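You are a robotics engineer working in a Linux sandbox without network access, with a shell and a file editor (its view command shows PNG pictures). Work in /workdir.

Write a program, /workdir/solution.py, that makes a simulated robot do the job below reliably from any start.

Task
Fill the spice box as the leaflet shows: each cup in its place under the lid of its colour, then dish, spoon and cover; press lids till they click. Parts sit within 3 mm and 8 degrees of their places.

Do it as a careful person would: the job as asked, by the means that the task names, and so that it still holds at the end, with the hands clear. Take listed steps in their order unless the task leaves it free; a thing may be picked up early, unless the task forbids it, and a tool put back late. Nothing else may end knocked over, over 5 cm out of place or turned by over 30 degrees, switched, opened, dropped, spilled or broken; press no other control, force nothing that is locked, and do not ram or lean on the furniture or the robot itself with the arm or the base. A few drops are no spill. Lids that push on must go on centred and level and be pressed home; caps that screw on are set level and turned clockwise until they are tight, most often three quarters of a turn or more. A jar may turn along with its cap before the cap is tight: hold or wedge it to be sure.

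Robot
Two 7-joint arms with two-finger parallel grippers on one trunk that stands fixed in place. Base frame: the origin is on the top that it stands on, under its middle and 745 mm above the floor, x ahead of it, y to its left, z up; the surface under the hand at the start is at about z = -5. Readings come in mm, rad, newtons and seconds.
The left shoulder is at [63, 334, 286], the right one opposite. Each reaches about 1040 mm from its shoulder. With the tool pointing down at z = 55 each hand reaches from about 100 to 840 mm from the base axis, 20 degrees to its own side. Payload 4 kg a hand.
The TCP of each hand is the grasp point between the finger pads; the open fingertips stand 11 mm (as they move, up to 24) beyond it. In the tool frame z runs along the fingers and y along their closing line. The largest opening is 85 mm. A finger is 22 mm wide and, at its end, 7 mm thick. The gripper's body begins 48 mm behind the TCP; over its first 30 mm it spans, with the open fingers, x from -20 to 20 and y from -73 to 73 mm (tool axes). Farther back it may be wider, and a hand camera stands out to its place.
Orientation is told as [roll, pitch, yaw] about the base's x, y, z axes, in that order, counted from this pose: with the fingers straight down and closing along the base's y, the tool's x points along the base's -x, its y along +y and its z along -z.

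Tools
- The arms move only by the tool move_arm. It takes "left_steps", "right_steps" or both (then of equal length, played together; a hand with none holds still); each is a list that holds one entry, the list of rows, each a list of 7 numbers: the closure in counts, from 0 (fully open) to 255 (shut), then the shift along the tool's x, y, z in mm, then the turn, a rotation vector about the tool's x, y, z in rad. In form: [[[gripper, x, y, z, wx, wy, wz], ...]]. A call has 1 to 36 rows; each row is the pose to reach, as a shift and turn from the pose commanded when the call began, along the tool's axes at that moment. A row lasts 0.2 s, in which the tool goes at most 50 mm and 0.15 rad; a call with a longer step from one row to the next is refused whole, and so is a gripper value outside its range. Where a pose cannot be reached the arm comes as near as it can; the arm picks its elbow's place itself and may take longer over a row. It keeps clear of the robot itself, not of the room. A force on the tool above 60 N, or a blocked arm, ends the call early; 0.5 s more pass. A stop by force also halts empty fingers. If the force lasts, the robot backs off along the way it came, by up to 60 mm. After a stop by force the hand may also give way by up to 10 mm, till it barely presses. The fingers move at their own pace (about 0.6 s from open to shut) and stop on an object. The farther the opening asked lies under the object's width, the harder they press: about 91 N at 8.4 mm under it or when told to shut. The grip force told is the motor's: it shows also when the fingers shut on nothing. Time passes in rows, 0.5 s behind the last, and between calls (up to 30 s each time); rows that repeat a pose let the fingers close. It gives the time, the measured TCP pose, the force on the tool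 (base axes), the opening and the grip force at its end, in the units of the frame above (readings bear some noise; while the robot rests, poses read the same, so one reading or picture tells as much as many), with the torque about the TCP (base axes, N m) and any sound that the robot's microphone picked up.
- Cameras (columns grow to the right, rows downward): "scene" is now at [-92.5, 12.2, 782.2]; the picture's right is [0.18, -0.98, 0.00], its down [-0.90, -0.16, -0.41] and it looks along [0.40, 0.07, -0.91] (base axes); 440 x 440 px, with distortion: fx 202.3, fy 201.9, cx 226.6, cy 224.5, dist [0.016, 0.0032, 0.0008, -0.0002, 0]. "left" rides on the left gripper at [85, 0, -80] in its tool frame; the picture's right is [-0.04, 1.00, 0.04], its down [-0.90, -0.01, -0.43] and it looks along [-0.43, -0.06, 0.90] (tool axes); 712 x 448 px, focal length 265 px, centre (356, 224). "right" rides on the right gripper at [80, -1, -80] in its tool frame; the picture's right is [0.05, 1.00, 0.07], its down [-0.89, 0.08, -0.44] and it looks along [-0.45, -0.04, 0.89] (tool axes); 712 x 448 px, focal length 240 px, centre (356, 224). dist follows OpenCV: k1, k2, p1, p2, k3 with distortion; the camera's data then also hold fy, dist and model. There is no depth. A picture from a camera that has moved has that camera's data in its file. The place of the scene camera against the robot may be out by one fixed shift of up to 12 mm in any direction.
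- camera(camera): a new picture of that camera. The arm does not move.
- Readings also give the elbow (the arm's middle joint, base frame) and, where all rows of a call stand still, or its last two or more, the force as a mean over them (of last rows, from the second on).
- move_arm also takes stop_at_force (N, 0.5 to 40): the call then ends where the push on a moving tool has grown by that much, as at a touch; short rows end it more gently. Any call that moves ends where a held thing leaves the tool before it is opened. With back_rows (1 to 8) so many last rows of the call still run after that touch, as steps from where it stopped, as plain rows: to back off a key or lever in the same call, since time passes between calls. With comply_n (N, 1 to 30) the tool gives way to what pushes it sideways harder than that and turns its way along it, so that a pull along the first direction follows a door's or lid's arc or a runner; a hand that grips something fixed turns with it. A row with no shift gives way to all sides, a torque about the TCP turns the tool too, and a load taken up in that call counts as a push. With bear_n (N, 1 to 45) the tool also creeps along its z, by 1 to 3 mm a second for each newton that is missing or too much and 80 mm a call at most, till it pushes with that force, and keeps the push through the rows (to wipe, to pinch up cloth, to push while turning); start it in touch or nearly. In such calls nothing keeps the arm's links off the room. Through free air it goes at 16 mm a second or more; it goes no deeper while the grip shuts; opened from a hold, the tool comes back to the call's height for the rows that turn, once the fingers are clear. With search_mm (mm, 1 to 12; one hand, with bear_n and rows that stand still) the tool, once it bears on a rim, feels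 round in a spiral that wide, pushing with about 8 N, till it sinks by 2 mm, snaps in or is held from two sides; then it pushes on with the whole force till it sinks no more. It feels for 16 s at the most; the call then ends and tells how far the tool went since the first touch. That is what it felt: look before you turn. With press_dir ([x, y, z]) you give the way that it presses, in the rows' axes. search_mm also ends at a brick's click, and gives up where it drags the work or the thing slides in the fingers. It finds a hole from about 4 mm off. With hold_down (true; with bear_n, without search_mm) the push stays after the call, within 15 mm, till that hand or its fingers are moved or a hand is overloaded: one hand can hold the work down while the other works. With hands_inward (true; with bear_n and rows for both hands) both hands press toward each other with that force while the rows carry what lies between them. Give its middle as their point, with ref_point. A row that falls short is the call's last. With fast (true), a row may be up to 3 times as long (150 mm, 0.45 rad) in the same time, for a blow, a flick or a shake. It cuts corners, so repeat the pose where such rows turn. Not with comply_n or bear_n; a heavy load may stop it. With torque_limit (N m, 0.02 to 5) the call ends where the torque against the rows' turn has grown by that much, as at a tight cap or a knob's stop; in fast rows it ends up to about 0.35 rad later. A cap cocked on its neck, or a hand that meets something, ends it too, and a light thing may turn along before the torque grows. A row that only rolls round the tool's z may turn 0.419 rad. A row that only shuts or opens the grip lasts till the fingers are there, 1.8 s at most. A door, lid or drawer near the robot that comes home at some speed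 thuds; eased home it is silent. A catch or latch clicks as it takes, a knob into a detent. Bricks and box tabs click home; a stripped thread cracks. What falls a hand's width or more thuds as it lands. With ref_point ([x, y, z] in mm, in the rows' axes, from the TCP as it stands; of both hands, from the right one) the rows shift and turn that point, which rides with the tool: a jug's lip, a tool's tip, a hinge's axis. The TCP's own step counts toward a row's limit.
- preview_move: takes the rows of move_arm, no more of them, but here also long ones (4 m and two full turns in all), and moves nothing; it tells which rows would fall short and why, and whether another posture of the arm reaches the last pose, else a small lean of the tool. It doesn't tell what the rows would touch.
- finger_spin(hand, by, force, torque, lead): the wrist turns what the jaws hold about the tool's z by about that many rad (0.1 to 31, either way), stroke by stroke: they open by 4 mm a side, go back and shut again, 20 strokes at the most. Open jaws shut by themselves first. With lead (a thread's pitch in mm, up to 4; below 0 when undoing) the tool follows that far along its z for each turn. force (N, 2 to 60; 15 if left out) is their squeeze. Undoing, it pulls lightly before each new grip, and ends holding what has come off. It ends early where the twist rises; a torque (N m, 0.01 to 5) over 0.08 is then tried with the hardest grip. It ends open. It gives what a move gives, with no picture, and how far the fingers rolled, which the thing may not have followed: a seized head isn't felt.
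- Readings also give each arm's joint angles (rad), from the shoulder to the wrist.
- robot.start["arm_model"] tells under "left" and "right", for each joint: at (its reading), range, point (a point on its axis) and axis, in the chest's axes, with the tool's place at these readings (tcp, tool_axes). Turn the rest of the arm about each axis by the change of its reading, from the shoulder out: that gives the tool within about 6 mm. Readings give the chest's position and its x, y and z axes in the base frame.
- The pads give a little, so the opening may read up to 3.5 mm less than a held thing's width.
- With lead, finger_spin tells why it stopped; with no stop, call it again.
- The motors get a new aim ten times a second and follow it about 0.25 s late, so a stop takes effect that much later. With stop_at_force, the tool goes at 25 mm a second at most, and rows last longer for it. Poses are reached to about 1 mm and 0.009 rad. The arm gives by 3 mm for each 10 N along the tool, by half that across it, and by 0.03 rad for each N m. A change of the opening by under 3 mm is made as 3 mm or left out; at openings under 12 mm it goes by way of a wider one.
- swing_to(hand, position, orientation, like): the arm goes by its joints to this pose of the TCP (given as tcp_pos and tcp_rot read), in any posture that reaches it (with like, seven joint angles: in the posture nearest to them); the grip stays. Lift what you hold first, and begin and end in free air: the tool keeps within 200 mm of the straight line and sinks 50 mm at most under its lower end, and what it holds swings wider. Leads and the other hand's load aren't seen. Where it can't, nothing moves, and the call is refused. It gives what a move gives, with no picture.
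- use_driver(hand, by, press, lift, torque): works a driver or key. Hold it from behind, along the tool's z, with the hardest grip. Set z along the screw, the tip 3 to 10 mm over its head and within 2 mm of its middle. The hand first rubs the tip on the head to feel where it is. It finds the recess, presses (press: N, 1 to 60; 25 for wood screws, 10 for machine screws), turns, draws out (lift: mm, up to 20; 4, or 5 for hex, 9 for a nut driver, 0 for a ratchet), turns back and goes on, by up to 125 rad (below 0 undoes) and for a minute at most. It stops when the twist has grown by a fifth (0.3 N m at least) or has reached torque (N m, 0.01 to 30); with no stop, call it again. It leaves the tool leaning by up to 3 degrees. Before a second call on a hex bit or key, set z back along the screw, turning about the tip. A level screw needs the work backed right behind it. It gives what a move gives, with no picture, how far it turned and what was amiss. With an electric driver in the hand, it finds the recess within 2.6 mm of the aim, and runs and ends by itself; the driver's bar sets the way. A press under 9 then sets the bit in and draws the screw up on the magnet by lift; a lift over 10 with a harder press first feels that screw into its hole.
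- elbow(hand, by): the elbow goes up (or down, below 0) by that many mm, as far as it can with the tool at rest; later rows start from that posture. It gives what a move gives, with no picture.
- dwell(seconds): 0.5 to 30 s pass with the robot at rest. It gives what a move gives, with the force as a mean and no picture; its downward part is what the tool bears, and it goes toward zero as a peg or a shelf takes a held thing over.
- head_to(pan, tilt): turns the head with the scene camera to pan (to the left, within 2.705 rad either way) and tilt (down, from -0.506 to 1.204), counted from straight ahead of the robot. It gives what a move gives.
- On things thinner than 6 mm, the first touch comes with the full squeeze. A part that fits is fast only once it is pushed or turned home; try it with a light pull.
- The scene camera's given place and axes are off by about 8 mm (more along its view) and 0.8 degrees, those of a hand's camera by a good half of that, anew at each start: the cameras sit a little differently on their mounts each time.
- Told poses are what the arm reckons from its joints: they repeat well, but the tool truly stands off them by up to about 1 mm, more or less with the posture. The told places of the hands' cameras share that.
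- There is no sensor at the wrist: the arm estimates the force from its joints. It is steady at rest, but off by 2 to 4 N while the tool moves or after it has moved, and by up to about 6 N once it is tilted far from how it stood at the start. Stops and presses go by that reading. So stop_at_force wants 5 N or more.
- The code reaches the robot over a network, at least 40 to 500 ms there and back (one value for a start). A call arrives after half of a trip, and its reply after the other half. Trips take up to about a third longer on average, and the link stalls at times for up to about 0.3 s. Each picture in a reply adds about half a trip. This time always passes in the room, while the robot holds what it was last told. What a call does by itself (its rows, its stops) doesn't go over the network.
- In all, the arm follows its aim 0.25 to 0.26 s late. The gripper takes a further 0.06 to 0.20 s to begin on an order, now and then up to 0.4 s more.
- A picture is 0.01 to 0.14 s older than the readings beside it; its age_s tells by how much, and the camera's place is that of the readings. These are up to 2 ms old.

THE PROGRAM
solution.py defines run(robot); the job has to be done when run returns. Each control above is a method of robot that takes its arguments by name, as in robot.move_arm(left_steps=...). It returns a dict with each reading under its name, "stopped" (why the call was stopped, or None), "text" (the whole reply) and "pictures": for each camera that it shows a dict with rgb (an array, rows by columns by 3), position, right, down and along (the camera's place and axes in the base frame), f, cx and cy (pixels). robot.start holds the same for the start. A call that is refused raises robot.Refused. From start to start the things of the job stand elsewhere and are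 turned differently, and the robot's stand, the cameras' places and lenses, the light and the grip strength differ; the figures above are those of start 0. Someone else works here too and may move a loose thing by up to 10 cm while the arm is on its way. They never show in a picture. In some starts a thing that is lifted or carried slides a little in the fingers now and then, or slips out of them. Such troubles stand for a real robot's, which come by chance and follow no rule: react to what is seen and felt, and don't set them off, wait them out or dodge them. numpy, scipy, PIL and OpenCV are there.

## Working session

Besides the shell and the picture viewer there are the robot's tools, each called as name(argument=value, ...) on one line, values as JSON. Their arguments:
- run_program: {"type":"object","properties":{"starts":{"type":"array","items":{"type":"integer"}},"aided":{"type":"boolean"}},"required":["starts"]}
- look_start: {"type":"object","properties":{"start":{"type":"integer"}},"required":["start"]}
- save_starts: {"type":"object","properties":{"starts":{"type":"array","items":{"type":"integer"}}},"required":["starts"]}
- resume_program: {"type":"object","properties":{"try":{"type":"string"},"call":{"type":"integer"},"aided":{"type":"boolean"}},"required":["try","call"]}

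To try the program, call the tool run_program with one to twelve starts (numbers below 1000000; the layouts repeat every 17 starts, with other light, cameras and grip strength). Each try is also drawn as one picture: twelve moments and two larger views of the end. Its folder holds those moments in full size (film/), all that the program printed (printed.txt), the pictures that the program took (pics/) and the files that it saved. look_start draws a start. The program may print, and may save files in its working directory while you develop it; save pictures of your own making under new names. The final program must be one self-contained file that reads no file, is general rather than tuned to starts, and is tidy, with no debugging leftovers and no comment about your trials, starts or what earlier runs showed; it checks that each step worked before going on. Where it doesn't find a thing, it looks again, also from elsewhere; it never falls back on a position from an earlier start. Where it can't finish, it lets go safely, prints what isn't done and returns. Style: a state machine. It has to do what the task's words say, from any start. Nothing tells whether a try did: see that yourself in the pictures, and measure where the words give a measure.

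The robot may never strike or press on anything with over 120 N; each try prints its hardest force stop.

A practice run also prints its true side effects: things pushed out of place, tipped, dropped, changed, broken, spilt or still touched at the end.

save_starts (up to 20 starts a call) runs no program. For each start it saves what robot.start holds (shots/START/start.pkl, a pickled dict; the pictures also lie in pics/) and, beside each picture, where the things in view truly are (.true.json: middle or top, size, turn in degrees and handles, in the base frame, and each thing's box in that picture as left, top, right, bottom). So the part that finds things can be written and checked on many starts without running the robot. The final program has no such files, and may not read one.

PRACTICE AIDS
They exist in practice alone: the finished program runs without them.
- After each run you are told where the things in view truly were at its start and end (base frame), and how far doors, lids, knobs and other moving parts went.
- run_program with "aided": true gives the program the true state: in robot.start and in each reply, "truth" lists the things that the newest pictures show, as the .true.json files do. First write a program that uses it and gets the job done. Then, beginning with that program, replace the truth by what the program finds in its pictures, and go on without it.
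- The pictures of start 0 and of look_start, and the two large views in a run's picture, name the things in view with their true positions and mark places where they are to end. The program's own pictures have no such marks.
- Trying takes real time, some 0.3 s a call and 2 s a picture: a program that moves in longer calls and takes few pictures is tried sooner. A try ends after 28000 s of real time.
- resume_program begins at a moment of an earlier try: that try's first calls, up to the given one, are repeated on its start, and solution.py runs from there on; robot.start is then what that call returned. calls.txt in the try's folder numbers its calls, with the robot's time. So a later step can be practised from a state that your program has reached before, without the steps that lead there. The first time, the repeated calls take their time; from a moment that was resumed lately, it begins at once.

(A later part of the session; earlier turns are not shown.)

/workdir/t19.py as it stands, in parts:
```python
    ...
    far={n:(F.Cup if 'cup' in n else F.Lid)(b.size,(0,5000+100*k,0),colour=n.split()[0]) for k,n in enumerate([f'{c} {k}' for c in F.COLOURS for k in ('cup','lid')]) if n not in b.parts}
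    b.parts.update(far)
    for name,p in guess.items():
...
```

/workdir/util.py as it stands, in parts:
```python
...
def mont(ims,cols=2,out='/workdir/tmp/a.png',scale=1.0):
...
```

View /workdir/tmp/a.png

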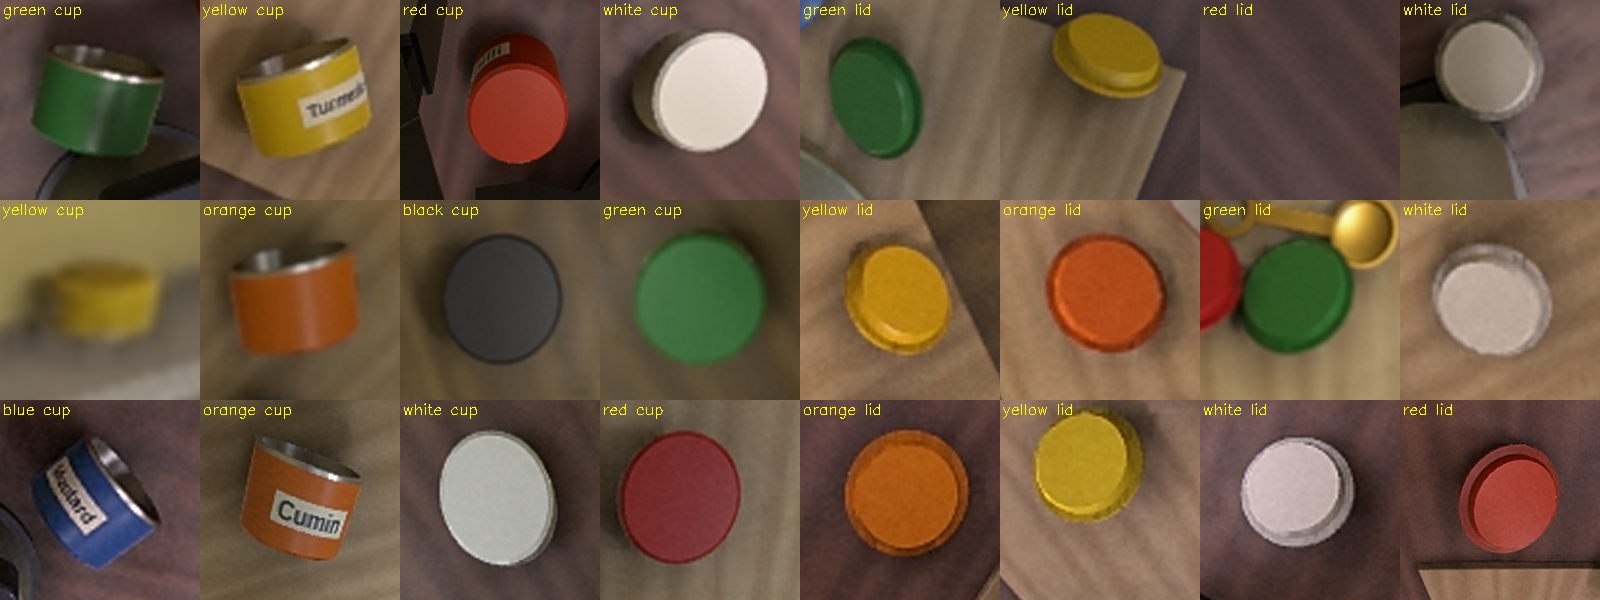

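```bash
cd /workdir && sed -i 's/    b.parts.update(far)/    b.parts.update(far); [b.note(v) for v in V]/' t19.py && cat > t19.sh <<'E'
(python t19.py 020_start7 020_start9 > tmp/o1 2>&1 & python t19.py 020_start10 > tmp/o2 2>&1; wait; cat tmp/o1 tmp/o2 | cut -c10-220); python -c "
from util import *
mont([f'tmp/020_start{s}.png' for s in (7,9,10)],1)"
E
sh t19.sh
```

```text
7 yellow cup 2 [-3.3 -1.6 -1.1] [(0.43, 90, -45), (0.37, 92, 138), (0.0, 164, -114)]
7 red cup 2 [-7.7 -2.9 -1.7] [(0.57, 179, 49), (0.0, 1, 23)]
7 white cup 5 [-2.4 -3.1  0.7] [(0.56, 179, -15), (0.43, 1, 0)]
7 green lid 2 [ 7.5  4.2 -0.9] [(0.61, 146, -153), (0.49, 34, 26)]
7 yellow lid 2 [  1.5 -15.4  -1.2] [(0.5, 131, 93), (0.45, 46, -86), (-0.0, 118, -94)]
7 red lid 1 [ -76.  -130.1    0.4] []
7 white lid 1 [  6.4  -1.4 -14.7] [(0.65, 149, -160), (0.48, 31, 20)]
7 orange lid 1 [ 0.4  1.1 -2.7] [(0.75, 145, -77), (0.56, 35, 103)]
9 black cup 4 [ 0.1 -0.   2.1] [(0.62, 177, -120), (0.0, 4, 162)]
9 green cup 3 [-0.4 -0.3 -1.6] [(0.51, 178, -50), (0.0, 8, 152)]
9 yellow lid 3 None [(0.5, 145, 118), (0.31, 32, -69)]
9 orange lid 2 [0.7 0.2 1.4] [(0.65, 145, -156), (0.51, 36, 23)]
9 green lid 1 [ 0.1 -0.8 -0.2] [(0.46, 147, 112), (0.36, 33, -66), (0.0, 1, 156)]
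9 white lid 4 [-0.   0.3  0.6] [(0.69, 147, -96), (0.51, 34, 83)]
9 red lid 2 [-0.5 -0.7 -0. ] [(0.39, 146, 81), (0.31, 34, -98)]
9 blue lid 2 [ 0.4 -0.1  0.3] [(0.67, 146, 75), (0.57, 34, -105)]
10 blue cup 2 [-0.7  1.2  0.9] [(0.43, 91, 150), (0.42, 91, -31), (0.0, 166, 164)]
10 orange cup 2 [-0.8  0.2  0.7] [(0.46, 91, -31), (0.42, 90, 149), (0.0, 169, -135)]
10 white cup 5 [-1.5  1.7  1.3] [(0.69, 178, 14), (0.51, 1, -117)]
10 red cup 2 [ 8.2 -0.1 -1.2] [(0.6, 179, 43), (0.0, 14, -13)]
10 orange lid 2 [ 1.5 -1.4 -1.9] [(0.72, 180, 165), (0.47, 1, -42)]
10 yellow lid 1 [ 0.7 11.1 -2.7] [(0.5, 147, -101), (0.34, 31, 80)]
10 white lid 3 [-3.9 -2.5 -1.5] [(0.85, 147, -58), (0.67, 32, 122)]
10 red lid 2 [-3.7  3.6 -1.1] [(0.57, 146, 46), (0.43, 29, -134), (-0.0, 2, -64)]
```

```bash
cd /workdir && ls && wc -l src/*.py && cat src/a_head.py src/b_geom.py src/d_shapes.py
```

```text
build.sh
dev_log.py
exp1.py
exp2.py
exp3.py
full.py
lib0.py
pics
rt.py
runs
shots
show.py
solution.py
src
start0
t1.py
t10.py
t11.py
t12.py
t13.py
t14.py
t15.py
t16.py
t17.py
t18.py
t19.py
t19.sh
t2.py
t3.py
t4.py
t5.py
t6.py
t7.py
t8.py
t9.py
tl.py
tmp
util.py
    49 src/a_head.py
    76 src/b_geom.py
   182 src/c_vision.py
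   364 src/d_shapes.py
   249 src/e_find.py
   118 src/f_body.py
   208 src/g_arm.py
   256 src/h_bench.py
   138 src/i_pilot.py
   134 src/j_plan.py
   403 src/k_job.py
  2177 total
"""Fills the spice box as its leaflet shows: cups, lids, dish, spoon, cover.

Lengths are in mm, angles in rad, poses are 4x4 matrices in the robot's base frame.
The parts' measures below are nominal; the set's true scale is measured on the tin.
"""
import copy
import functools
import itertools
from collections import Counter, namedtuple

import cv2
import numpy as np
from scipy import fft
from scipy.ndimage import maximum_filter
from scipy.optimize import linear_sum_assignment
from scipy.spatial.transform import Rotation

HANDS = ("left", "right")
COLOURS = ("yellow", "red", "green", "white", "blue", "orange", "black")
# Red, green and blue of each of these colours on each kind of surface, in percent of the leaflet's paper.
TONES = {
    "wall": ((47, 39, 13), (42, 17, 10), (19, 28, 13), (52, 51, 44), (21, 24, 31), (49, 27, 9), (20, 17, 12)),
    "spice": ((81, 58, 18), (55, 22, 17), (69, 63, 43), (70, 64, 50), (28, 24, 23), (62, 54, 41), (18, 17, 15)),
    "lid": ((97, 84, 27), (69, 21, 18), (28, 53, 31), (102, 104, 106), (25, 39, 70), (96, 52, 22), (25, 25, 25)),
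    "print": ((86, 72, 28), (63, 25, 24), (30, 43, 28), (89, 87, 84), (26, 32, 51), (80, 44, 25), (32, 27, 26)),
}
UP = np.array([0.0, 0.0, 1.0])

BOARD_SIZE, BOARD_THICK = (820.0, 301.0), 8.0
LEAFLET_SIZE, LEAFLET_SLOPE = (420.0, 297.0), 1.045
# Where the leaflet draws the lids and the spoon, the ring's radius there, and how the drawings foreshorten depth.
DRAWN_LIDS, DRAWN_SPOON, DRAWN_RING, DRAWN_SQUASH = (151.0, 73.0), (-57.0, -19.0), 18.3, 0.83
PAD_THICK = 6.5
FULL_OPENING = 85.0
TOOL_AT_ZERO = np.diag([-1.0, 1.0, -1.0])
MOST_ROWS, ROW_STEP, ROW_TURN = 36, 44.0, 0.125
CARRY_STEP = 36.0
HOME_HEIGHT = 330.0
HOVER = 60.0
TOUCH_FORCE, PRESS_FORCE = 6.0, 42.0
PLACE_LIMIT, TURN_LIMIT, NUDGE_LIMIT = 2.5, np.radians(7), 1.8
MOST_SETBACKS, MOST_NUDGES = 14, 2
PLAIN_COST = 9.0

# In the board's frame (x toward the leaflet, y to the left): how far ahead, left and right the arms may go,
# the spots that the hands look at, and the region in which parts are looked for.
WORK_ZONE = (350, 670, 900)
SURVEY_SPOTS = ((80, 380), (-200, 360), (-210, 110), (-210, -130), (-190, -370), (120, -360))
SURVEY_REGION = ((-420, 340), (-600, 600))


# ---------------------------------------------------------------- geometry

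def unit(v):
    v = np.asarray(v, float)
    return v / np.maximum(np.linalg.norm(v, axis=-1, keepdims=True), 1e-9)


def wrap(angle):
    return (angle + np.pi) % (2 * np.pi) - np.pi


def heading(angle):
    return np.array([np.cos(angle), np.sin(angle), 0.0])


def bearing(v):
    return float(np.arctan2(v[1], v[0]))


def flat_distance(a, b):
    return float(np.hypot(a[0] - b[0], a[1] - b[1]))


def turn(rotvec):
    return cv2.Rodrigues(np.asarray(rotvec, float))[0]


def turn_of(matrix):
    return Rotation.from_matrix(matrix).as_rotvec()


def turn_between(a, b):
    """The shortest rotation that takes direction a to direction b."""
    axis = np.cross(a, b)
    return turn(unit(axis + [0, 1e-8, 0]) * np.arctan2(np.linalg.norm(axis), np.dot(a, b)))


def pose(position=(0, 0, 0), rotation=None):
    matrix = np.eye(4)
    matrix[:3, 3] = position
    if rotation is not None:
        matrix[:3, :3] = rotation
    return matrix


def inverse(matrix):
    return pose(-matrix[:3, :3].T @ matrix[:3, 3], matrix[:3, :3].T)


def apply(matrix, points):
    return np.asarray(points, float) @ matrix[:3, :3].T + matrix[:3, 3]


def shifted(matrix, by):
    return pose(matrix[:3, 3] + by, matrix[:3, :3])


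def angle_between(a, b):
    return float(np.arccos(np.clip((np.sum(a[:3, :3] * b[:3, :3]) - 1) / 2, -1, 1)))


def tilt_of(matrix):
    return float(np.arccos(np.clip(matrix[2, 2], -1, 1)))


def levelled(matrix, height):
    """The pose stood upright at a height."""
    return pose([*matrix[:2, 3], height], turn_between(matrix[:3, 2], UP) @ matrix[:3, :3])


def pointing_down(camera_side, lean=0.0):
    """Tool axes with the fingers down and the camera toward a bearing; lean swings the fingers that way."""
    x = heading(camera_side)
    return np.column_stack([x, np.cross(-UP, x), -UP]) @ turn([0, lean, 0])


# ---------------------------------------------------------------- shapes
# A curve has a row for each of its points: the point, its tangent, and a sign that tells
# whether the picture is brighter (1) or darker (-1) on its left as seen from above, or either (0).

def circle(radius, z=0.0, count=48, sign=0, x=0.0):
    angles = np.arange(count) * 2 * np.pi / count
    c, s, o = np.cos(angles), np.sin(angles), np.zeros(count)
    return np.column_stack([x + radius * c, radius * s, o + z, -s, c, o, o + sign])


def disc(radius, z):
    return np.concatenate([circle(radius * share, z, 24) for share in (1 / 3, 2 / 3, 1)])


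def line(a, b, count, sign=0):
    a, b = np.asarray(a, float), np.asarray(b, float)
    return np.array([[*(a + (k + 0.5) / count * (b - a)), *unit(b - a), sign] for k in range(count)])


def rectangle(half_x, half_y, count, sign=0):
    corners = [(half_x, half_y, 0), (-half_x, half_y, 0), (-half_x, -half_y, 0), (half_x, -half_y, 0)]
    return np.concatenate([line(corners[i - 1], corners[i], count, sign) for i in range(4)])


def faces(curve, eye):
    """Where the wall that stands on a curve turns its outside to the eye."""
    return np.sum(np.cross(curve[:, 3:6], UP) * (eye - curve[:, :3]), axis=1) > 0


def silhouette(curve, depth, eye):
    """The outline of a slab with this top edge: its foot on the near side, its top on the far side."""
    return curve - np.outer(faces(curve, eye), [0, 0, depth, 0, 0, 0, 0])


def drum_outline(top, foot, eye):
    """What an eye sees, from any side, of the two end circles of a drum and of its flanks."""
    near = faces(top, eye)
    flanks = [line(top[i, :3], foot[i, :3], int(top[i, 2] - foot[i, 2]) // 4) for i in np.flatnonzero(near != np.roll(near, 1))]
    return [top[near | (eye[2] > top[0, 2])], foot[near | (eye[2] < foot[0, 2])]] + flanks


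class Board(Estimate):
    """The board's top: x, y, z, the bearing toward the leaflet, its depth and its length."""

    def __init__(self, x, y, facing, z=3.0, length=BOARD_SIZE[0]):
        super().__init__([x, y, z, facing, BOARD_SIZE[1], length], [20, 20, 0, 0.05, 10, 25])

    @property
    def frame(self):
        return pose(self.values[:3], turn(UP * self.values[3]))

    def outline(self, view):
        return rectangle(150, 400, 40, 1)

    def place(self, points, view=None):
        return apply(self.frame, points * [self.values[4] / 300, self.values[5] / 800, 1])

    def inset(self, point):
        """How far a point lies inside the board's edge."""
        return float(np.min(self.values[4:] / 2 - np.abs(apply(inverse(self.frame), point)[:2])))


class Leaflet(Estimate):
    """The leaning sheet: x, y, z of the middle of its lower edge, the bearing of its back, and its slope."""

    def __init__(self, place, facing):
        super().__init__([*place, facing, LEAFLET_SLOPE], [30, 30, 2, 0.08, 0.02])

    @property
    def stand(self):
        return pose(self.values[:3], turn(UP * self.values[3]))

    @property
    def frame(self):
        """x runs to the reader's right and y up the sheet, from its middle."""
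        return (self.stand @ pose(rotation=turn(-UP * np.pi / 2) @ turn([self.values[4], 0, 0]))
                @ pose((0, LEAFLET_SIZE[1] / 2, 0)))

    def outline(self, view):
        return rectangle(LEAFLET_SIZE[0] / 2, LEAFLET_SIZE[1] / 2, 30)

    def place(self, points, view=None):
        return apply(self.frame, points)


class Pads(Estimate):
    """The edges of the open finger pads, which tell how a camera sits on its hand."""

    def __init__(self, opening):
        super().__init__([], [])
        y, tip = opening / 2 + 0.1, tip_reach(opening)
        heel = tip - 37.2
        edges = np.concatenate([
            line((9, y, tip), (-9, y, tip), 12), line((9, y, heel), (-9, y, heel), 10),
            line((-11, y, tip - 3), (-11, y, heel + 2), 16), line((-11, y + 0.5, heel), (-11, y + 3.5, heel), 4),
            line((11, y + 1.4, tip - 3), (11, y + 1.4, heel + 2), 14), line((11, y + 2, heel), (11, y + 6, heel), 8),
            line((11, y + PAD_THICK, tip - 10), (11, y + PAD_THICK, heel + 2), 12)])
        self.edges = np.concatenate([edges, edges * [1, -1, 1, 1, -1, 1, 1]])

    def outline(self, view):
        return self.edges

    def place(self, points, view):
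        return apply(view.tool, points)


class Grip:
    """A way to hold a part: where the fingertips meet in the part's axes, and the tool's axes there."""

    def __init__(self, tips, axes, width, room, for_fitting=True, risk=0.0):
        self.tool = pose(tips - axes[:, 2] * tip_reach(width), axes)
        self.width, self.for_fitting, self.risk = width, for_fitting, risk
        self.opening, self.release = width + room, width + room / 2 + 1


def knob_grips(radius, foot):
    """Grips across an upright knob that keep the fingertips just over its foot."""
    return [Grip(UP * (foot + 1.5 + 11 * np.sin(abs(lean))), pointing_down(0, lean), 2 * radius, 11, abs(lean) < 0.2,
                 8 * abs(lean)) for lean in (0, 0.17, -0.17, 0.35, -0.35, 0.5, -0.5)]


def turning_grips(radius, waist):
    """Grips across the waist of a toppled round part, with the fingers at any angle to its axis."""
    tools = [pointing_down(0, lean) for lean in np.arange(-np.pi, np.pi, np.pi / 16)]
    return [Grip(UP * waist + 4 * axes[:, 2], axes, 2 * radius - 0.5, 12, False) for axes in tools]


class Part(Estimate):
    """A part of the set: x, y, z of the middle of its widest circle, and its turn since its frame was last set.

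    RADIUS is that circle's, FOOT and TOP are how far the part reaches below and above it.
    DIP is how far it sinks, on being fitted, past the first rim that it could meet.
    DRUMS are the cylinders that it is made of: radius, lower end, upper end and, if hollow, inner radius.
    FALLS are the tilts at which it may lie after a fall.
    TILTS are those at which it can be let go when it is being righted: it then falls upright, or part of the way.
    """
    RADIUS = FOOT = TOP = DIP = 0.0
    SPREAD = (10, 10, 5, 0.15, 0.15, 0)
    DRUMS = FALLS = TILTS = ()
    LEAST_SUPPORT = 0.3
    ROUND, CLICKS = True, False
    COLOURS = (None,)

    def __init__(self, size, place=(0, 0, 0), yaw=0.0, colour=None):
        super().__init__([*place, 0, 0, 0], self.SPREAD)
        self.size, self.colour, self.axes = size, colour, turn(UP * yaw)
        self.views = []

    @property
    def name(self):
        return " ".join(filter(None, [self.colour, type(self).__name__.lower()]))

    @property
    def scale(self):
        return self.size.values[0]

    @property
    def centre(self):
        return self.values[:3].copy()

    @property
    def frame(self):
        return pose(self.values[:3], turn(self.values[3:]) @ self.axes)

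    @frame.setter
    def frame(self, matrix):
        self.values[:], self.axes = (*matrix[:3, 3], 0, 0, 0), matrix[:3, :3].copy()
        self.expected = self.values.copy()
        self.spread[5] = 0.2 if self.is_toppled else self.SPREAD[5]

    @property
    def is_toppled(self):
        return tilt_of(self.axes) > 0.8

    def at(self, frame):
        """A like part at another pose."""
        twin = type(self)(self.size, colour=self.colour)
        twin.frame = frame
        return twin

    @property
    def middle(self):
        return self.place(UP * (self.TOP - self.FOOT) / 2)

    def resting(self, point, axes):
        """A like part with these axes that touches the level surface over a point of it."""
        balls = self.at(pose(rotation=axes)).beads()
        return self.at(pose(point - [*balls[:, :2].mean(axis=0), balls[:, 2].min()], axes))

    def place(self, points, view=None):
        return apply(self.frame, np.asarray(points) * self.scale)

    def local(self, points):
        return apply(inverse(self.frame), points) / self.scale

    def outline(self, view):
        return np.concatenate(self.curves(self.local(view.eye)))

    def curves(self, eye):
        raise NotImplementedError

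    def patches(self, eye):
        """The surfaces that tell its colour, by their names in TONES."""
        return {}

    def solids(self):
        return [Drum(self.frame, *np.multiply(drum, self.scale)) for drum in self.DRUMS]

    def beads(self):
        return np.concatenate([solid.beads() for solid in self.solids()])


class Tin(Part):
    RADIUS, FOOT, INNER, FLOOR, RING = 81.0, 70.0, 78.7, 66.7, 52.0
    SPREAD = (10, 10, 5, 0, 0, 0)
    DRUMS = ((RADIUS, -FOOT, 0, INNER), (RADIUS, -FOOT, -FLOOR))

    def curves(self, eye):
        floor = circle(self.INNER + 0.4, -self.FLOOR, 40)
        at_rim = floor[:, :2] + (eye[:2] - floor[:, :2]) * self.FLOOR / (eye[2] + self.FLOOR)
        return [circle(self.RADIUS, 0, 90), circle(self.INNER, 0, 90), floor[np.hypot(*at_rim.T) < self.INNER - 4]]


class Dish(Part):
    RADIUS, FOOT, INNER, FLOOR, POST, FLANGE, DIP = 81.0, 17.0, 74.8, 13.0, 6.0, 2.0, 15.0
    DRUMS = ((RADIUS, -FOOT, 0, INNER), (INNER, -FOOT, -FLOOR), (POST, -FLOOR, 0))
    LEAST_SUPPORT = 0.36

    def curves(self, eye):
        return [silhouette(circle(self.RADIUS, 0, 90), self.FLANGE, eye), circle(self.INNER, 0, 90),
                circle(self.POST - 0.5, 0, 12)]

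    def grips(self):
        return knob_grips(self.POST * self.scale, -self.FLOOR * self.scale)


class Cover(Part):
    RADIUS, FOOT, TOP, KNOB, DISC, DIP = 85.0, 13.0, 16.0, 12.0, 3.0, 10.0
    DRUMS = ((RADIUS, -FOOT, 0), (KNOB, 0, TOP))
    LEAST_SUPPORT = 0.4
    CLICKS = True

    def curves(self, eye):
        return [circle(self.RADIUS - 0.4, -2, 120), silhouette(circle(self.KNOB - 0.5, self.TOP, 30, -1), self.TOP, eye)]

    def grips(self):
        return knob_grips(self.KNOB * self.scale, 0)


class Cup(Part):
    RADIUS, FOOT, INNER, BAND, SPICE, DIP = 25.0, 34.0, 22.5, 3.0, 8.0, 34.0
    DRUMS = ((RADIUS, -FOOT, 0),)
    FALLS, TILTS = (0.55, 1.1, np.pi / 2, 2.1, 2.6, 2.95), (0.3, 0.6, np.pi / 2)
    LEAST_SUPPORT = 0.35
    COLOURS = COLOURS

    def curves(self, eye):
        foot = circle(self.RADIUS - 1.3, -self.FOOT, 40)
        if self.is_toppled:
            band = circle(self.RADIUS, -self.BAND, 40)
            return (drum_outline(circle(self.RADIUS, 0, 40), foot, eye) + [band[faces(band, eye)]]
                    + [circle(self.INNER, 0, 40)] * int(eye[2] > np.hypot(*eye[:2]) / 2))
        return [circle(self.RADIUS, 0, 40, 1), circle(self.INNER, 0, 40, -1), foot[faces(foot, eye * [0.4, 0.4, 1])]]

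    def patches(self, eye):
        wall = np.concatenate([circle(self.RADIUS - 0.5, z, 36) for z in (-10, -16, -22, -28)])
        wall = wall[faces(wall, eye * [0.3, 0.3, 1])]
        if self.is_toppled:
            return {"lid": disc(18, -self.FOOT) if tilt_of(self.axes) > 2.3 else wall}
        return {"wall": wall, "spice": disc(12, -4)}

    def grips(self):
        """Pinches of the wall, which need little room, and grips across the cup, which hold it better."""
        inside, outside = np.sqrt((self.INNER * self.scale) ** 2 - 11 ** 2), self.RADIUS * self.scale
        if self.is_toppled:
            waist = -self.FOOT / 2 * self.scale
            by_ends = [turn([0, np.pi / 2, 0]) @ pointing_down(side) for side in (np.pi / 2, -np.pi / 2)]
            return turning_grips(outside, waist) + [Grip(UP * waist, axes, -2 * waist, 12, False, 1) for axes in by_ends]
        tips = np.array([0, (inside + outside) / 2, 1.3 - self.SPICE * self.scale])
        return ([Grip(tips, pointing_down(side), outside - inside, 9, risk=7) for side in (0, np.pi)]
                + [Grip(-UP * 14, pointing_down(0), 2 * outside, 11)]
                + [Grip(np.array([8 * np.tan(lean), 0, -18]), pointing_down(0, lean), 2 * outside, 11, False,
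                        8 * abs(lean)) for lean in (0.2, -0.2, 0.4, -0.4, 0.55, -0.55)])


class Lid(Part):
    RADIUS, FOOT, TOP, KNOB, PLUG, DISC, DIP = 25.0, 8.0, 12.0, 7.5, 20.5, 3.0, 5.0
    DRUMS = ((RADIUS, -FOOT, 0), (KNOB, 0, TOP))
    FALLS, TILTS = (0.55, 1.0, 2.1, 2.55, 3.0), (0.8, 1.0, 1.2, 2.3)
    COLOURS = COLOURS
    CLICKS = True

    def curves(self, eye):
        if self.is_toppled:
            return [silhouette(circle(self.RADIUS, -2.5, 56), -1.2, eye), circle(self.PLUG, -self.FOOT, 20)]
        return [silhouette(circle(self.RADIUS, -1.3, 56), 1.2, eye), circle(self.KNOB - 0.7, self.TOP, 20)]

    def patches(self, eye):
        if self.is_toppled:
            return {"lid": disc(16, -self.FOOT)}
        return {"lid": np.concatenate([circle(radius, 0, 24) for radius in (13, 17, 21)])}

    def grips(self):
        if self.is_toppled:
            return turning_grips(self.RADIUS * self.scale, -self.DISC)
        return knob_grips(self.KNOB * self.scale, 0)


class Spoon(Part):
    """Its frame lies in the middle of the ring's top, with x toward the bowl."""
    RADIUS, FOOT, TOP, HOLE, BOWL, LENGTH, HANDLE, DIP = 11.5, 3.6, 6.6, 7.5, 13.6, 55.7, 4.0, 13.0
    SPREAD = (10, 10, 5, 0.15, 0.15, 0.3)
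    ROUND = False

    def curves(self, eye):
        ring, bowl = circle(self.RADIUS, 0, 28), circle(self.BOWL, self.TOP, 32, x=self.LENGTH)
        start, end = self.RADIUS + 1, self.LENGTH - self.BOWL - 1
        flat = np.concatenate([ring[ring[:, 0] < 9], circle(self.HOLE, 0, 20) * [1, 1, 1, -1, -1, -1, 1],
                               line((start, -self.HANDLE, 0), (end, -self.HANDLE, 0), 12),
                               line((end, self.HANDLE, 0), (start, self.HANDLE, 0), 12)])
        return [silhouette(flat, self.FOOT, eye), silhouette(bowl[bowl[:, 0] > end + 3], self.TOP + self.FOOT, eye)]

    def solids(self):
        pieces = np.array([(self.LENGTH, self.BOWL, -self.FOOT, self.TOP), (0, self.RADIUS, -self.FOOT, 0)]
                          + [(x, self.HANDLE + 1, -self.FOOT, 0) for x in (15, 23, 31, 39)]) * self.scale
        return [Drum(self.frame @ pose((x, 0, 0)), *drum) for x, *drum in pieces]

    def grips(self):
        """Grips across the handle; the canted ones are for getting it away from a tall neighbour."""
        tips = np.array([27 * self.scale, 0, 0.8 - self.FOOT * self.scale])
        return [Grip(tips + UP * 5 * abs(cant), turn([cant, 0, 0]) @ pointing_down(side), 2 * self.HANDLE * self.scale, 11,
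                     not cant, 8 * abs(cant)) for side in (np.pi, 0) for cant in (0, 0.1, -0.1, 0.25, -0.25)]


class Hold(Estimate):
    """How a held part has slid between the pads: along the tool's x and z, and round its y."""

    def __init__(self, part, grip, slide=(0, 0, 0)):
        super().__init__(slide, [2, 1, 0.1])
        self.part, self.grip = part, grip

    @property
    def frame(self):
        """The part's pose in the tool's frame."""
        x, z, pitch = self.values
        pivot = UP * (tip_reach(self.grip.width) - 3)
        return pose(pivot + (x, 0, z), turn([0, pitch, 0])) @ pose(-pivot) @ inverse(self.grip.tool)

    @property
    def has_slid(self):
        return np.hypot(*self.values[:2]) > 4 or abs(self.values[2]) > 0.06

    def as_grip(self):
        grip = copy.copy(self.grip)
        grip.tool = inverse(self.frame)
        return grip

    def outline(self, view):
        return self.part.at(view.tool @ self.frame).outline(view)

    def place(self, points, view):
        return apply(view.tool @ self.frame, points * self.part.scale)
```

```bash
cd /workdir && cat src/k_job.py
```

```text
# ---------------------------------------------------------------- the job

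class Job:
    """The state machine: each state is a method that does one thing, checks it, and returns the next state."""

    def __init__(self, robot):
        self.rig = Rig(robot)
        self.bench = self.pilot = self.planner = None
        self.pad_views, self.views = [], []
        self.transfer = self.hold = self.seat = None
        self.drop = 0.0
        self.not_found = set()
        self.setbacks = self.tries = 0
        self.nudges = Counter()
        self.cups_measured = False

    def run(self):
        state = self.prepare
        while state:
            try:
                state = state()
            except (Setback, self.rig.robot.Refused) as trouble:
                print(f"Setback in {state.__name__}: {trouble}")
                self.setbacks += 1
                state = self.recover if self.setbacks <= MOST_SETBACKS else self.give_up
                state = state if self.setbacks <= MOST_SETBACKS + 2 else self.report

    @property
    def arm(self):
        return self.transfer.arm

    @property
    def part(self):
        return self.transfer.part

    # -------- getting to know the bench

    def prepare(self):
        """Finds how the hands' cameras sit and where the board lies, and clears the arms away."""
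        pictures = self.rig.robot.start["pictures"]
        for arm in self.rig.arms:
            self.pad_views.append((Pads(arm.read("width")), View(pictures[arm.side], arm.mount, arm.pose)))
            seat_camera(*self.pad_views[-1])
        board, clearness = find_board(self.rig.look(pictures["scene"]))
        self.bench = Bench(board)
        self.pilot = Pilot(self.rig, self.bench)
        self.planner = Planner(self.pilot)
        self.views = [arm.look(pictures[arm.side]) for arm in self.rig.arms]
        for arm in self.rig.arms:
            self.pilot.choose_home(arm)
        return self.survey

    def tour(self):
        """Views of the whole bench from above."""
        board, views = self.bench.board, []
        for arm in self.rig.arms:
            for spot in apply(board.frame, [(x, y, 0) for x, y in SURVEY_SPOTS]):
                if flat_distance(spot, arm.shoulder) < flat_distance(spot, self.rig.other(arm).shoulder):
                    views.append(self.pilot.look_at(spot, 330, arms=[arm]))
            for roll, y in ((-1.3, 90), (1.3, -90)):
                views.append(self.pilot.look_at(apply(board.frame, (20, y, 30)), 300, arms=[arm], roll=roll))
        return [view for view in views if view]

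    def survey(self):
        """Looks over the bench, and finds the tin, the scale of the set, and the leaflet."""
        bench, frame = self.bench, self.bench.board.frame
        self.views = views = self.views[:2] + self.tour()
        ahead = self.pilot.look_at(apply(frame, (290, -30, 160)), 290, frame[:3, :3] @ [0.75, 0, -0.66])
        tin = gauge_tin(bench.board, bench.size, views)
        self.calibrate([(tin, view) for view in best_views(tin, views, 9)], (8, 6, 5, 4, 3, 3, 2, 2, 1.4, 1))
        if support(tin, best_views(tin, views)) < Tin.LEAST_SUPPORT:
            raise Setback("the tin is not to be seen")
        board = refine_board(bench.board, tin.centre[2] - Tin.FOOT * tin.scale, views)
        views += filter(None, [ahead])
        clearness, leaflet = find_leaflet(board, views[:2] + views[-2:])
        whites = {arm.mount: paper_white(leaflet, [view for view in views if view.mount is arm.mount])
                  for arm in self.rig.arms}
        if clearness < 0.4 or any(white is None for white in whites.values()):
            raise Setback("the leaflet is not to be seen")
        bench.board, bench.leaflet, bench.whites, bench.parts = board, leaflet, whites, {"tin": tin}
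        bench.take_stock(views, bench.plan_of(*SURVEY_REGION))
        self.calibrate([(part, view) for part in bench.parts.values() for view in best_views(part, views, 6)], (2, 1.4, 1, 1))
        return self.read_leaflet

    def calibrate(self, pairs, reaches):
        """Fits parts to views together with the scale of the set and the seats of the hands' cameras."""
        fit(pairs + self.pad_views * 3, reaches, [self.bench.size] + [arm.mount for arm in self.rig.arms])

    def study(self, drawing, read):
        """Reads a drawing from the newest view; if that fails, from views that are aimed at it."""
        leaflet = self.bench.leaflet
        for distance in (None, 300, 240):
            if distance:
                self.views += filter(None, [self.pilot.look_at(leaflet.place((*drawing, 0)), distance, -leaflet.frame[:3, 2])])
            view = self.views[-1]
            fit([(leaflet, seen) for seen in self.views[:2] + [view] * 3], (4, 2, 1.4))
            white = paper_white(leaflet, [view])
            in_sight = view.sees(leaflet.place(circle(36, 0, 24)[:, :3] + (*drawing, 0)))[1].all()
            if in_sight and white is not None and (reading := read(leaflet, view, white)):
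                return reading
        raise Setback("the leaflet can't be read")

    def read_leaflet(self):
        """Reads where each colour belongs, and which way the spoon is to point."""
        angles = self.study(DRAWN_LIDS, read_ring) | self.study(DRAWN_SPOON, read_spoon)
        right = bearing(self.bench.leaflet.frame[:3, 0])
        self.bench.bearings = {name: None if angle is None else angle + right for name, angle in angles.items()}
        return self.choose

    def look_round(self, point, distance):
        """Views of a point from two sides, which change from setback to setback."""
        rolls = wrap(np.array([-1.0, 1.0]) + 0.8 * self.setbacks)
        return [view for roll in rolls if (view := self.pilot.look_at(point, distance, roll=roll))]

    def search_box(self):
        """Finds the box again."""
        self.bench.find_box(self.look_round(self.bench.tin.centre, 300))
        if self.bench.box_lost:
            raise Setback("the box is not to be seen")
        return self.choose

    def search(self):
        """Looks for a missing part: round where it was last, else all over the bench."""
        bench = self.bench
        name = next(name for name in bench.missing() if name not in self.not_found)
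        if name in bench.last_seen:
            x, y, _ = apply(inverse(bench.board.frame), bench.last_seen[name])
            views = self.look_round(apply(bench.board.frame, (x, y, 20)), 290)
            for level in (-4, 12, 26, 40, 58, 74):
                if name not in bench.parts:
                    bench.take_stock(views, bench.plan_of((x - 230, x + 230), (y - 230, y + 230), level), True)
        if name not in bench.parts:
            bench.take_stock(self.tour(), bench.plan_of(*SURVEY_REGION), True)
        if name not in bench.parts:
            self.not_found.add(name)
        return self.choose

    # -------- moving one part

    def choose(self):
        """Plans the next transfer of the first step that is not done."""
        bench, self.transfer = self.bench, None
        if not bench.bearings:
            return self.read_leaflet if bench.leaflet else self.survey
        if not bench.undone():
            return self.withdraw
        if bench.box_lost:
            return self.search_box
        if set(bench.missing()) - self.not_found:
            return self.search
        step = bench.undone()[0]
        if step == ["dish"] and not self.cups_measured:
            return self.measure_cups
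        for top in sorted(bench.cup_tops(), key=lambda top: -np.linalg.norm(bench.cup_error(top))):
            limit = NUDGE_LIMIT if step == ["dish"] else PLACE_LIMIT if step[0].endswith("cup") else np.inf
            if np.linalg.norm(bench.cup_error(top)) > limit and self.nudges[top.name] < MOST_NUDGES:
                self.nudges[top.name] += 1
                self.transfer = self.planner.nudge(top)
                if self.transfer:
                    return self.nudge
        for plan, name in itertools.product((self.planner.plan, self.planner.make_room), step):
            self.transfer = plan(bench.parts[name]) if name in bench.parts else None
            if self.transfer:
                return self.approach
        self.not_found -= set(step)
        for name in set(step) & set(bench.parts):
            bench.forget(name)
        raise Setback(f"no hand can get at the {step[0]}")

    def hover(self):
        arm, pick = self.arm, self.transfer.pick
        arm.opening = self.transfer.grip.opening
        if not self.pilot.travel(arm, backed_off(pick, HOVER), [pick]):
            self.planner.failed.append(pick)
            raise Setback(f"the {arm.side} arm finds no way to the {self.part.name}")

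    def approach(self):
        """Goes over the part and looks whether it is still there."""
        part, before = self.part, self.part.frame
        self.hover()
        if not self.bench.confirm(part, self.bench.note(self.arm.look())):
            self.bench.forget(part.name)
            raise Setback(f"the {part.name} is no longer where it was")
        if np.linalg.norm(part.centre - before[:3, 3]) > 6 or angle_between(before, part.frame) > 0.15:
            raise Setback(f"the {part.name} lies a little differently")
        return self.grasp

    def feel_to(self, goal, step):
        """Moves slowly till the hand is there or touches something; gives how far short of the goal it is."""
        way = unit(goal[:3, 3] - self.arm.aim[:3, 3])
        self.arm.go(goal, step, stop_at_force=TOUCH_FORCE)
        return float((goal[:3, 3] - self.arm.pose[:3, 3]) @ way)

    def is_holding(self):
        width = self.transfer.grip.width
        return max(width - 4, 2.5) < self.arm.read("width") < width + 2.5

    def take_hold(self):
        """Lowers the fingers round the grip, shuts them and checks the width."""
        arm, part, grip = self.arm, self.part, self.transfer.grip
        tool = aligned(self.transfer.pick @ inverse(grip.tool), part) @ grip.tool
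        near = backed_off(tool, 20)
        came_near = arm.follow(straight(arm.aim, near, 16) + [near])
        arm.trim()
        if not came_near or self.feel_to(tool, 3) > 2.5:
            raise Setback(f"the fingers met something on their way to the {part.name}")
        arm.set_opening(0)
        if not self.is_holding():
            raise Setback(f"the fingers shut to {arm.read('width')} mm on the {part.name}")

    def let_go(self):
        """Opens the fingers and draws them up."""
        arm = self.arm
        arm.set_opening(self.transfer.grip.release)
        clear, away = (backed_off(arm.aim, height) for height in (14, 75))
        arm.follow(straight(arm.aim, clear, 7)[:-1] + straight(clear, away, 22) + [away])

    def grasp(self):
        """Takes the part and lifts it a little."""
        arm, part = self.arm, self.part
        self.bench.forget(part.name)
        self.planner.failed.append(self.transfer.pick)
        self.take_hold()
        self.planner.failed.pop()
        self.hold, self.tries = Hold(part, self.transfer.grip), 0
        arm.load = part.at(self.hold.frame).beads()
        if not arm.go(backed_off(arm.aim, 15), 8):
            raise Setback(f"the {part.name} did not come up: {self.rig.readings['stopped']}")
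        return self.carry

    def carry(self):
        """Brings the part over where it is to go."""
        arm, put = self.arm, self.transfer.put
        if not self.pilot.travel(arm, self.planner.overlook(put, self.part.at(put @ self.hold.frame)), [put]):
            self.planner.failed.append(put)
            raise Setback(f"the {arm.side} arm finds no way with the {self.part.name}")
        return self.sight

    def sight(self):
        """Sees how the part sits in the fingers, and where the box stands."""
        arm, part, hold = self.arm, self.part, self.hold
        view = self.bench.note(arm.look())
        if not self.is_holding() or fit_hold(hold, view) < 0.2:
            raise Setback(f"the {part.name} is not seen in the fingers")
        arm.load = part.at(hold.frame).beads()
        view.hide_solid(apply(view.tool, arm.load[:, :3]))
        if self.transfer.fitting and not self.bench.confirm_box(view):
            self.bench.find_box([view])
            raise Setback("the box is no longer where it was")
        if hold.has_slid:
            raise Setback(f"the {part.name} has slid in the fingers")
        return self.line_up

    def line_up(self):
        """Lowers the part to just over where it is to rest, keeping off the tin's wall."""
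        arm, part, bench, fitting = self.arm, self.part, self.bench, self.transfer.fitting
        planned = self.transfer.put @ inverse(self.transfer.grip.tool)
        goal = part.at(bench.aim_for(part) if fitting else planned)
        self.seat = aligned(planned, goal) @ inverse(self.hold.frame)
        self.drop = self.transfer.drop and self.transfer.drop - self.hold.values[1]
        entry = shifted(self.seat, UP * (part.DIP * part.scale + 5))
        inward = (bench.tin.centre - goal.centre) * [0.1, 0.1, 0] * fitting
        over = shifted(entry, inward + UP * max(0.0, arm.aim[2, 3] - entry[2, 3]))
        if not arm.follow(through([arm.aim, over, shifted(entry, inward), entry], 14) + [entry]):
            raise Setback(f"the {part.name} was stopped over its place: {self.rig.readings['stopped']}")
        arm.trim()
        return self.press if fitting and part.CLICKS else self.set_down

    def set_down(self):
        """Lowers the part till it rests; where the fingers have no room beside a cup, till they are over the rims."""
        past = -self.drop if self.drop else 2.5
        high = self.feel_to(shifted(self.seat, -UP * past), 2.2) - max(past, 0)
        if high > 6 and self.is_holding():
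            self.planner.failed.append(self.transfer.put)
            raise Setback(f"the {self.part.name} met something {high:.0f} mm over its place")
        return self.release

    def press(self):
        """Sets a lid on and pushes, harder step by step and against the arm's sideways give, till it clicks."""
        arm, unloaded = self.arm, self.arm.read("ft_force")[2]
        self.rig.sounds = ""
        if self.feel_to(shifted(self.seat, -UP * 2), 2.2) > 2 + self.part.DIP * self.part.scale + 2:
            raise Setback(f"the {self.part.name} met something over its place")
        start, touch, depth, give = arm.aim, arm.pose[:3, 3], 0.0, np.zeros(3)
        while not self.rig.heard_click() and arm.read("ft_force")[2] - unloaded < PRESS_FORCE and depth < 28:
            depth += 2.5
            arm.follow([shifted(start, -(UP + give) * (depth - lag)) for lag in (1.2, 0, 0)])
            give += (arm.pose[:3, 3] - touch) * [1, 1, 0] / depth
        arm.go(shifted(start, UP * (arm.pose[2, 3] - start[2, 3])), 5)
        if not self.rig.heard_click():
            raise Setback(f"the {self.part.name} does not click")
        return self.release

    def release(self):
        """Leaves the part where it rests."""
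        arm, part = self.arm, self.part
        part.frame, part.views = shifted(arm.pose @ self.hold.frame, -UP * self.drop), []
        self.bench.parts[part.name] = part
        self.hold, arm.load = None, arm.load[:0]
        self.let_go()
        if self.transfer.fitting:
            return self.inspect
        if tilt_of(part.frame) > 0.2:
            self.bench.forget(part.name)
        self.setbacks += 1
        return self.choose if self.setbacks <= MOST_SETBACKS else self.give_up

    def inspect(self):
        """Looks whether the part sits in its place."""
        bench, part = self.bench, self.part
        view = bench.note(self.arm.look())
        if part.RADIUS < Tin.INNER:
            bench.confirm_box(view)
        part.frame = levelled(part.frame, bench.place_of(part)[2, 3])
        seen = refit_level(part, [view])
        if not part.CLICKS and not (seen and bench.in_place(part, 6 if isinstance(part, Cup) else PLACE_LIMIT)):
            bench.forget(part.name)
            raise Setback(f"the {part.name} is not seen in its place")
        bench.fitted.append(part.name)
        self.setbacks = 0
        self.planner.failed.clear()
        return self.choose

    def measure_cups(self):
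        """Measures from two sides where the closed cups stand, before the dish hides them."""
        bench, errors = self.bench, {}
        for view in self.look_round(bench.tin.centre, 190):
            if not bench.confirm_box(view):
                raise Setback("the box is no longer where it was")
            for lid in bench.cup_tops():
                if refit_level(lid, [view]):
                    errors.setdefault(lid, []).append(bench.cup_error(lid))
        for lid, seen in errors.items():
            lid.frame = shifted(lid.frame, np.mean(seen, axis=0) - bench.cup_error(lid))
        bench.follow_ring()
        self.cups_measured = True
        return self.choose

    def nudge(self):
        """Slides a cup that stands off its place into it."""
        bench, top = self.bench, self.part
        self.cups_measured = False
        self.hover()
        if not bench.confirm_box(bench.note(self.arm.look())):
            raise Setback("the box is no longer where it was")
        self.take_hold()
        self.feel_to(shifted(self.arm.aim, -bench.cup_error(top)), 1)
        top.frame = shifted(top.frame, -bench.cup_error(top))
        self.let_go()
        bench.confirm_box(bench.note(self.arm.look()))
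        return self.choose

    # -------- trouble and the end

    def recover(self):
        """Backs off. A part that is still held gets one more try at its place, then it is put aside for a new grip."""
        if self.bench is None:
            return self.prepare
        if self.transfer:
            self.rig.call("dwell", seconds=0.5)
            if self.hold and not self.is_holding():
                self.bench.last_seen[self.part.name] = (self.arm.pose @ self.hold.frame)[:3, 3]
                self.hold, self.arm.load = None, self.arm.load[:0]
            if not self.hold:
                self.arm.set_opening(max(self.arm.opening, self.arm.read("width") + 6 * (self.arm.opening == 0)))
        for arm in self.rig.arms:
            self.pilot.rise(arm)
        if not self.hold:
            return self.choose
        self.tries += 1
        self.hold = Hold(self.part, self.hold.as_grip())
        held = {(self.arm, self.hold.grip): [Stance(0.0, self.arm.aim)]}
        again = self.tries < 3 and self.transfer.fitting and not self.bench.box_lost
        onward = (again and self.planner.to_place(self.part, held)) or self.planner.to_free_spot(self.part, held)
        self.transfer = onward or self.transfer
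        return self.carry if onward else self.give_up

    def give_up(self):
        """Lowers what is held till it rests, and lets go."""
        self.setbacks = max(self.setbacks, MOST_SETBACKS)
        if self.hold:
            lowest = carried(self.arm.aim, self.arm.load)[:, 2].min()
            self.feel_to(shifted(self.arm.aim, UP * (self.bench.board.values[2] - BOARD_THICK - 3 - lowest)), 3)
            self.hold, self.arm.load = None, self.arm.load[:0]
            self.let_go()
        return self.withdraw if self.pilot else self.report

    def withdraw(self):
        """Takes the hands away."""
        for arm in self.rig.arms:
            self.pilot.rise(arm)
            self.pilot.park(arm)
        return self.report

    def report(self):
        undone = sum(self.bench.undone(), []) if self.bench else ["all parts"]
        print(f"Not fitted: {', '.join(undone)}." if undone else "The spice box is filled and closed.")


def run(robot):
    Job(robot).run()
```

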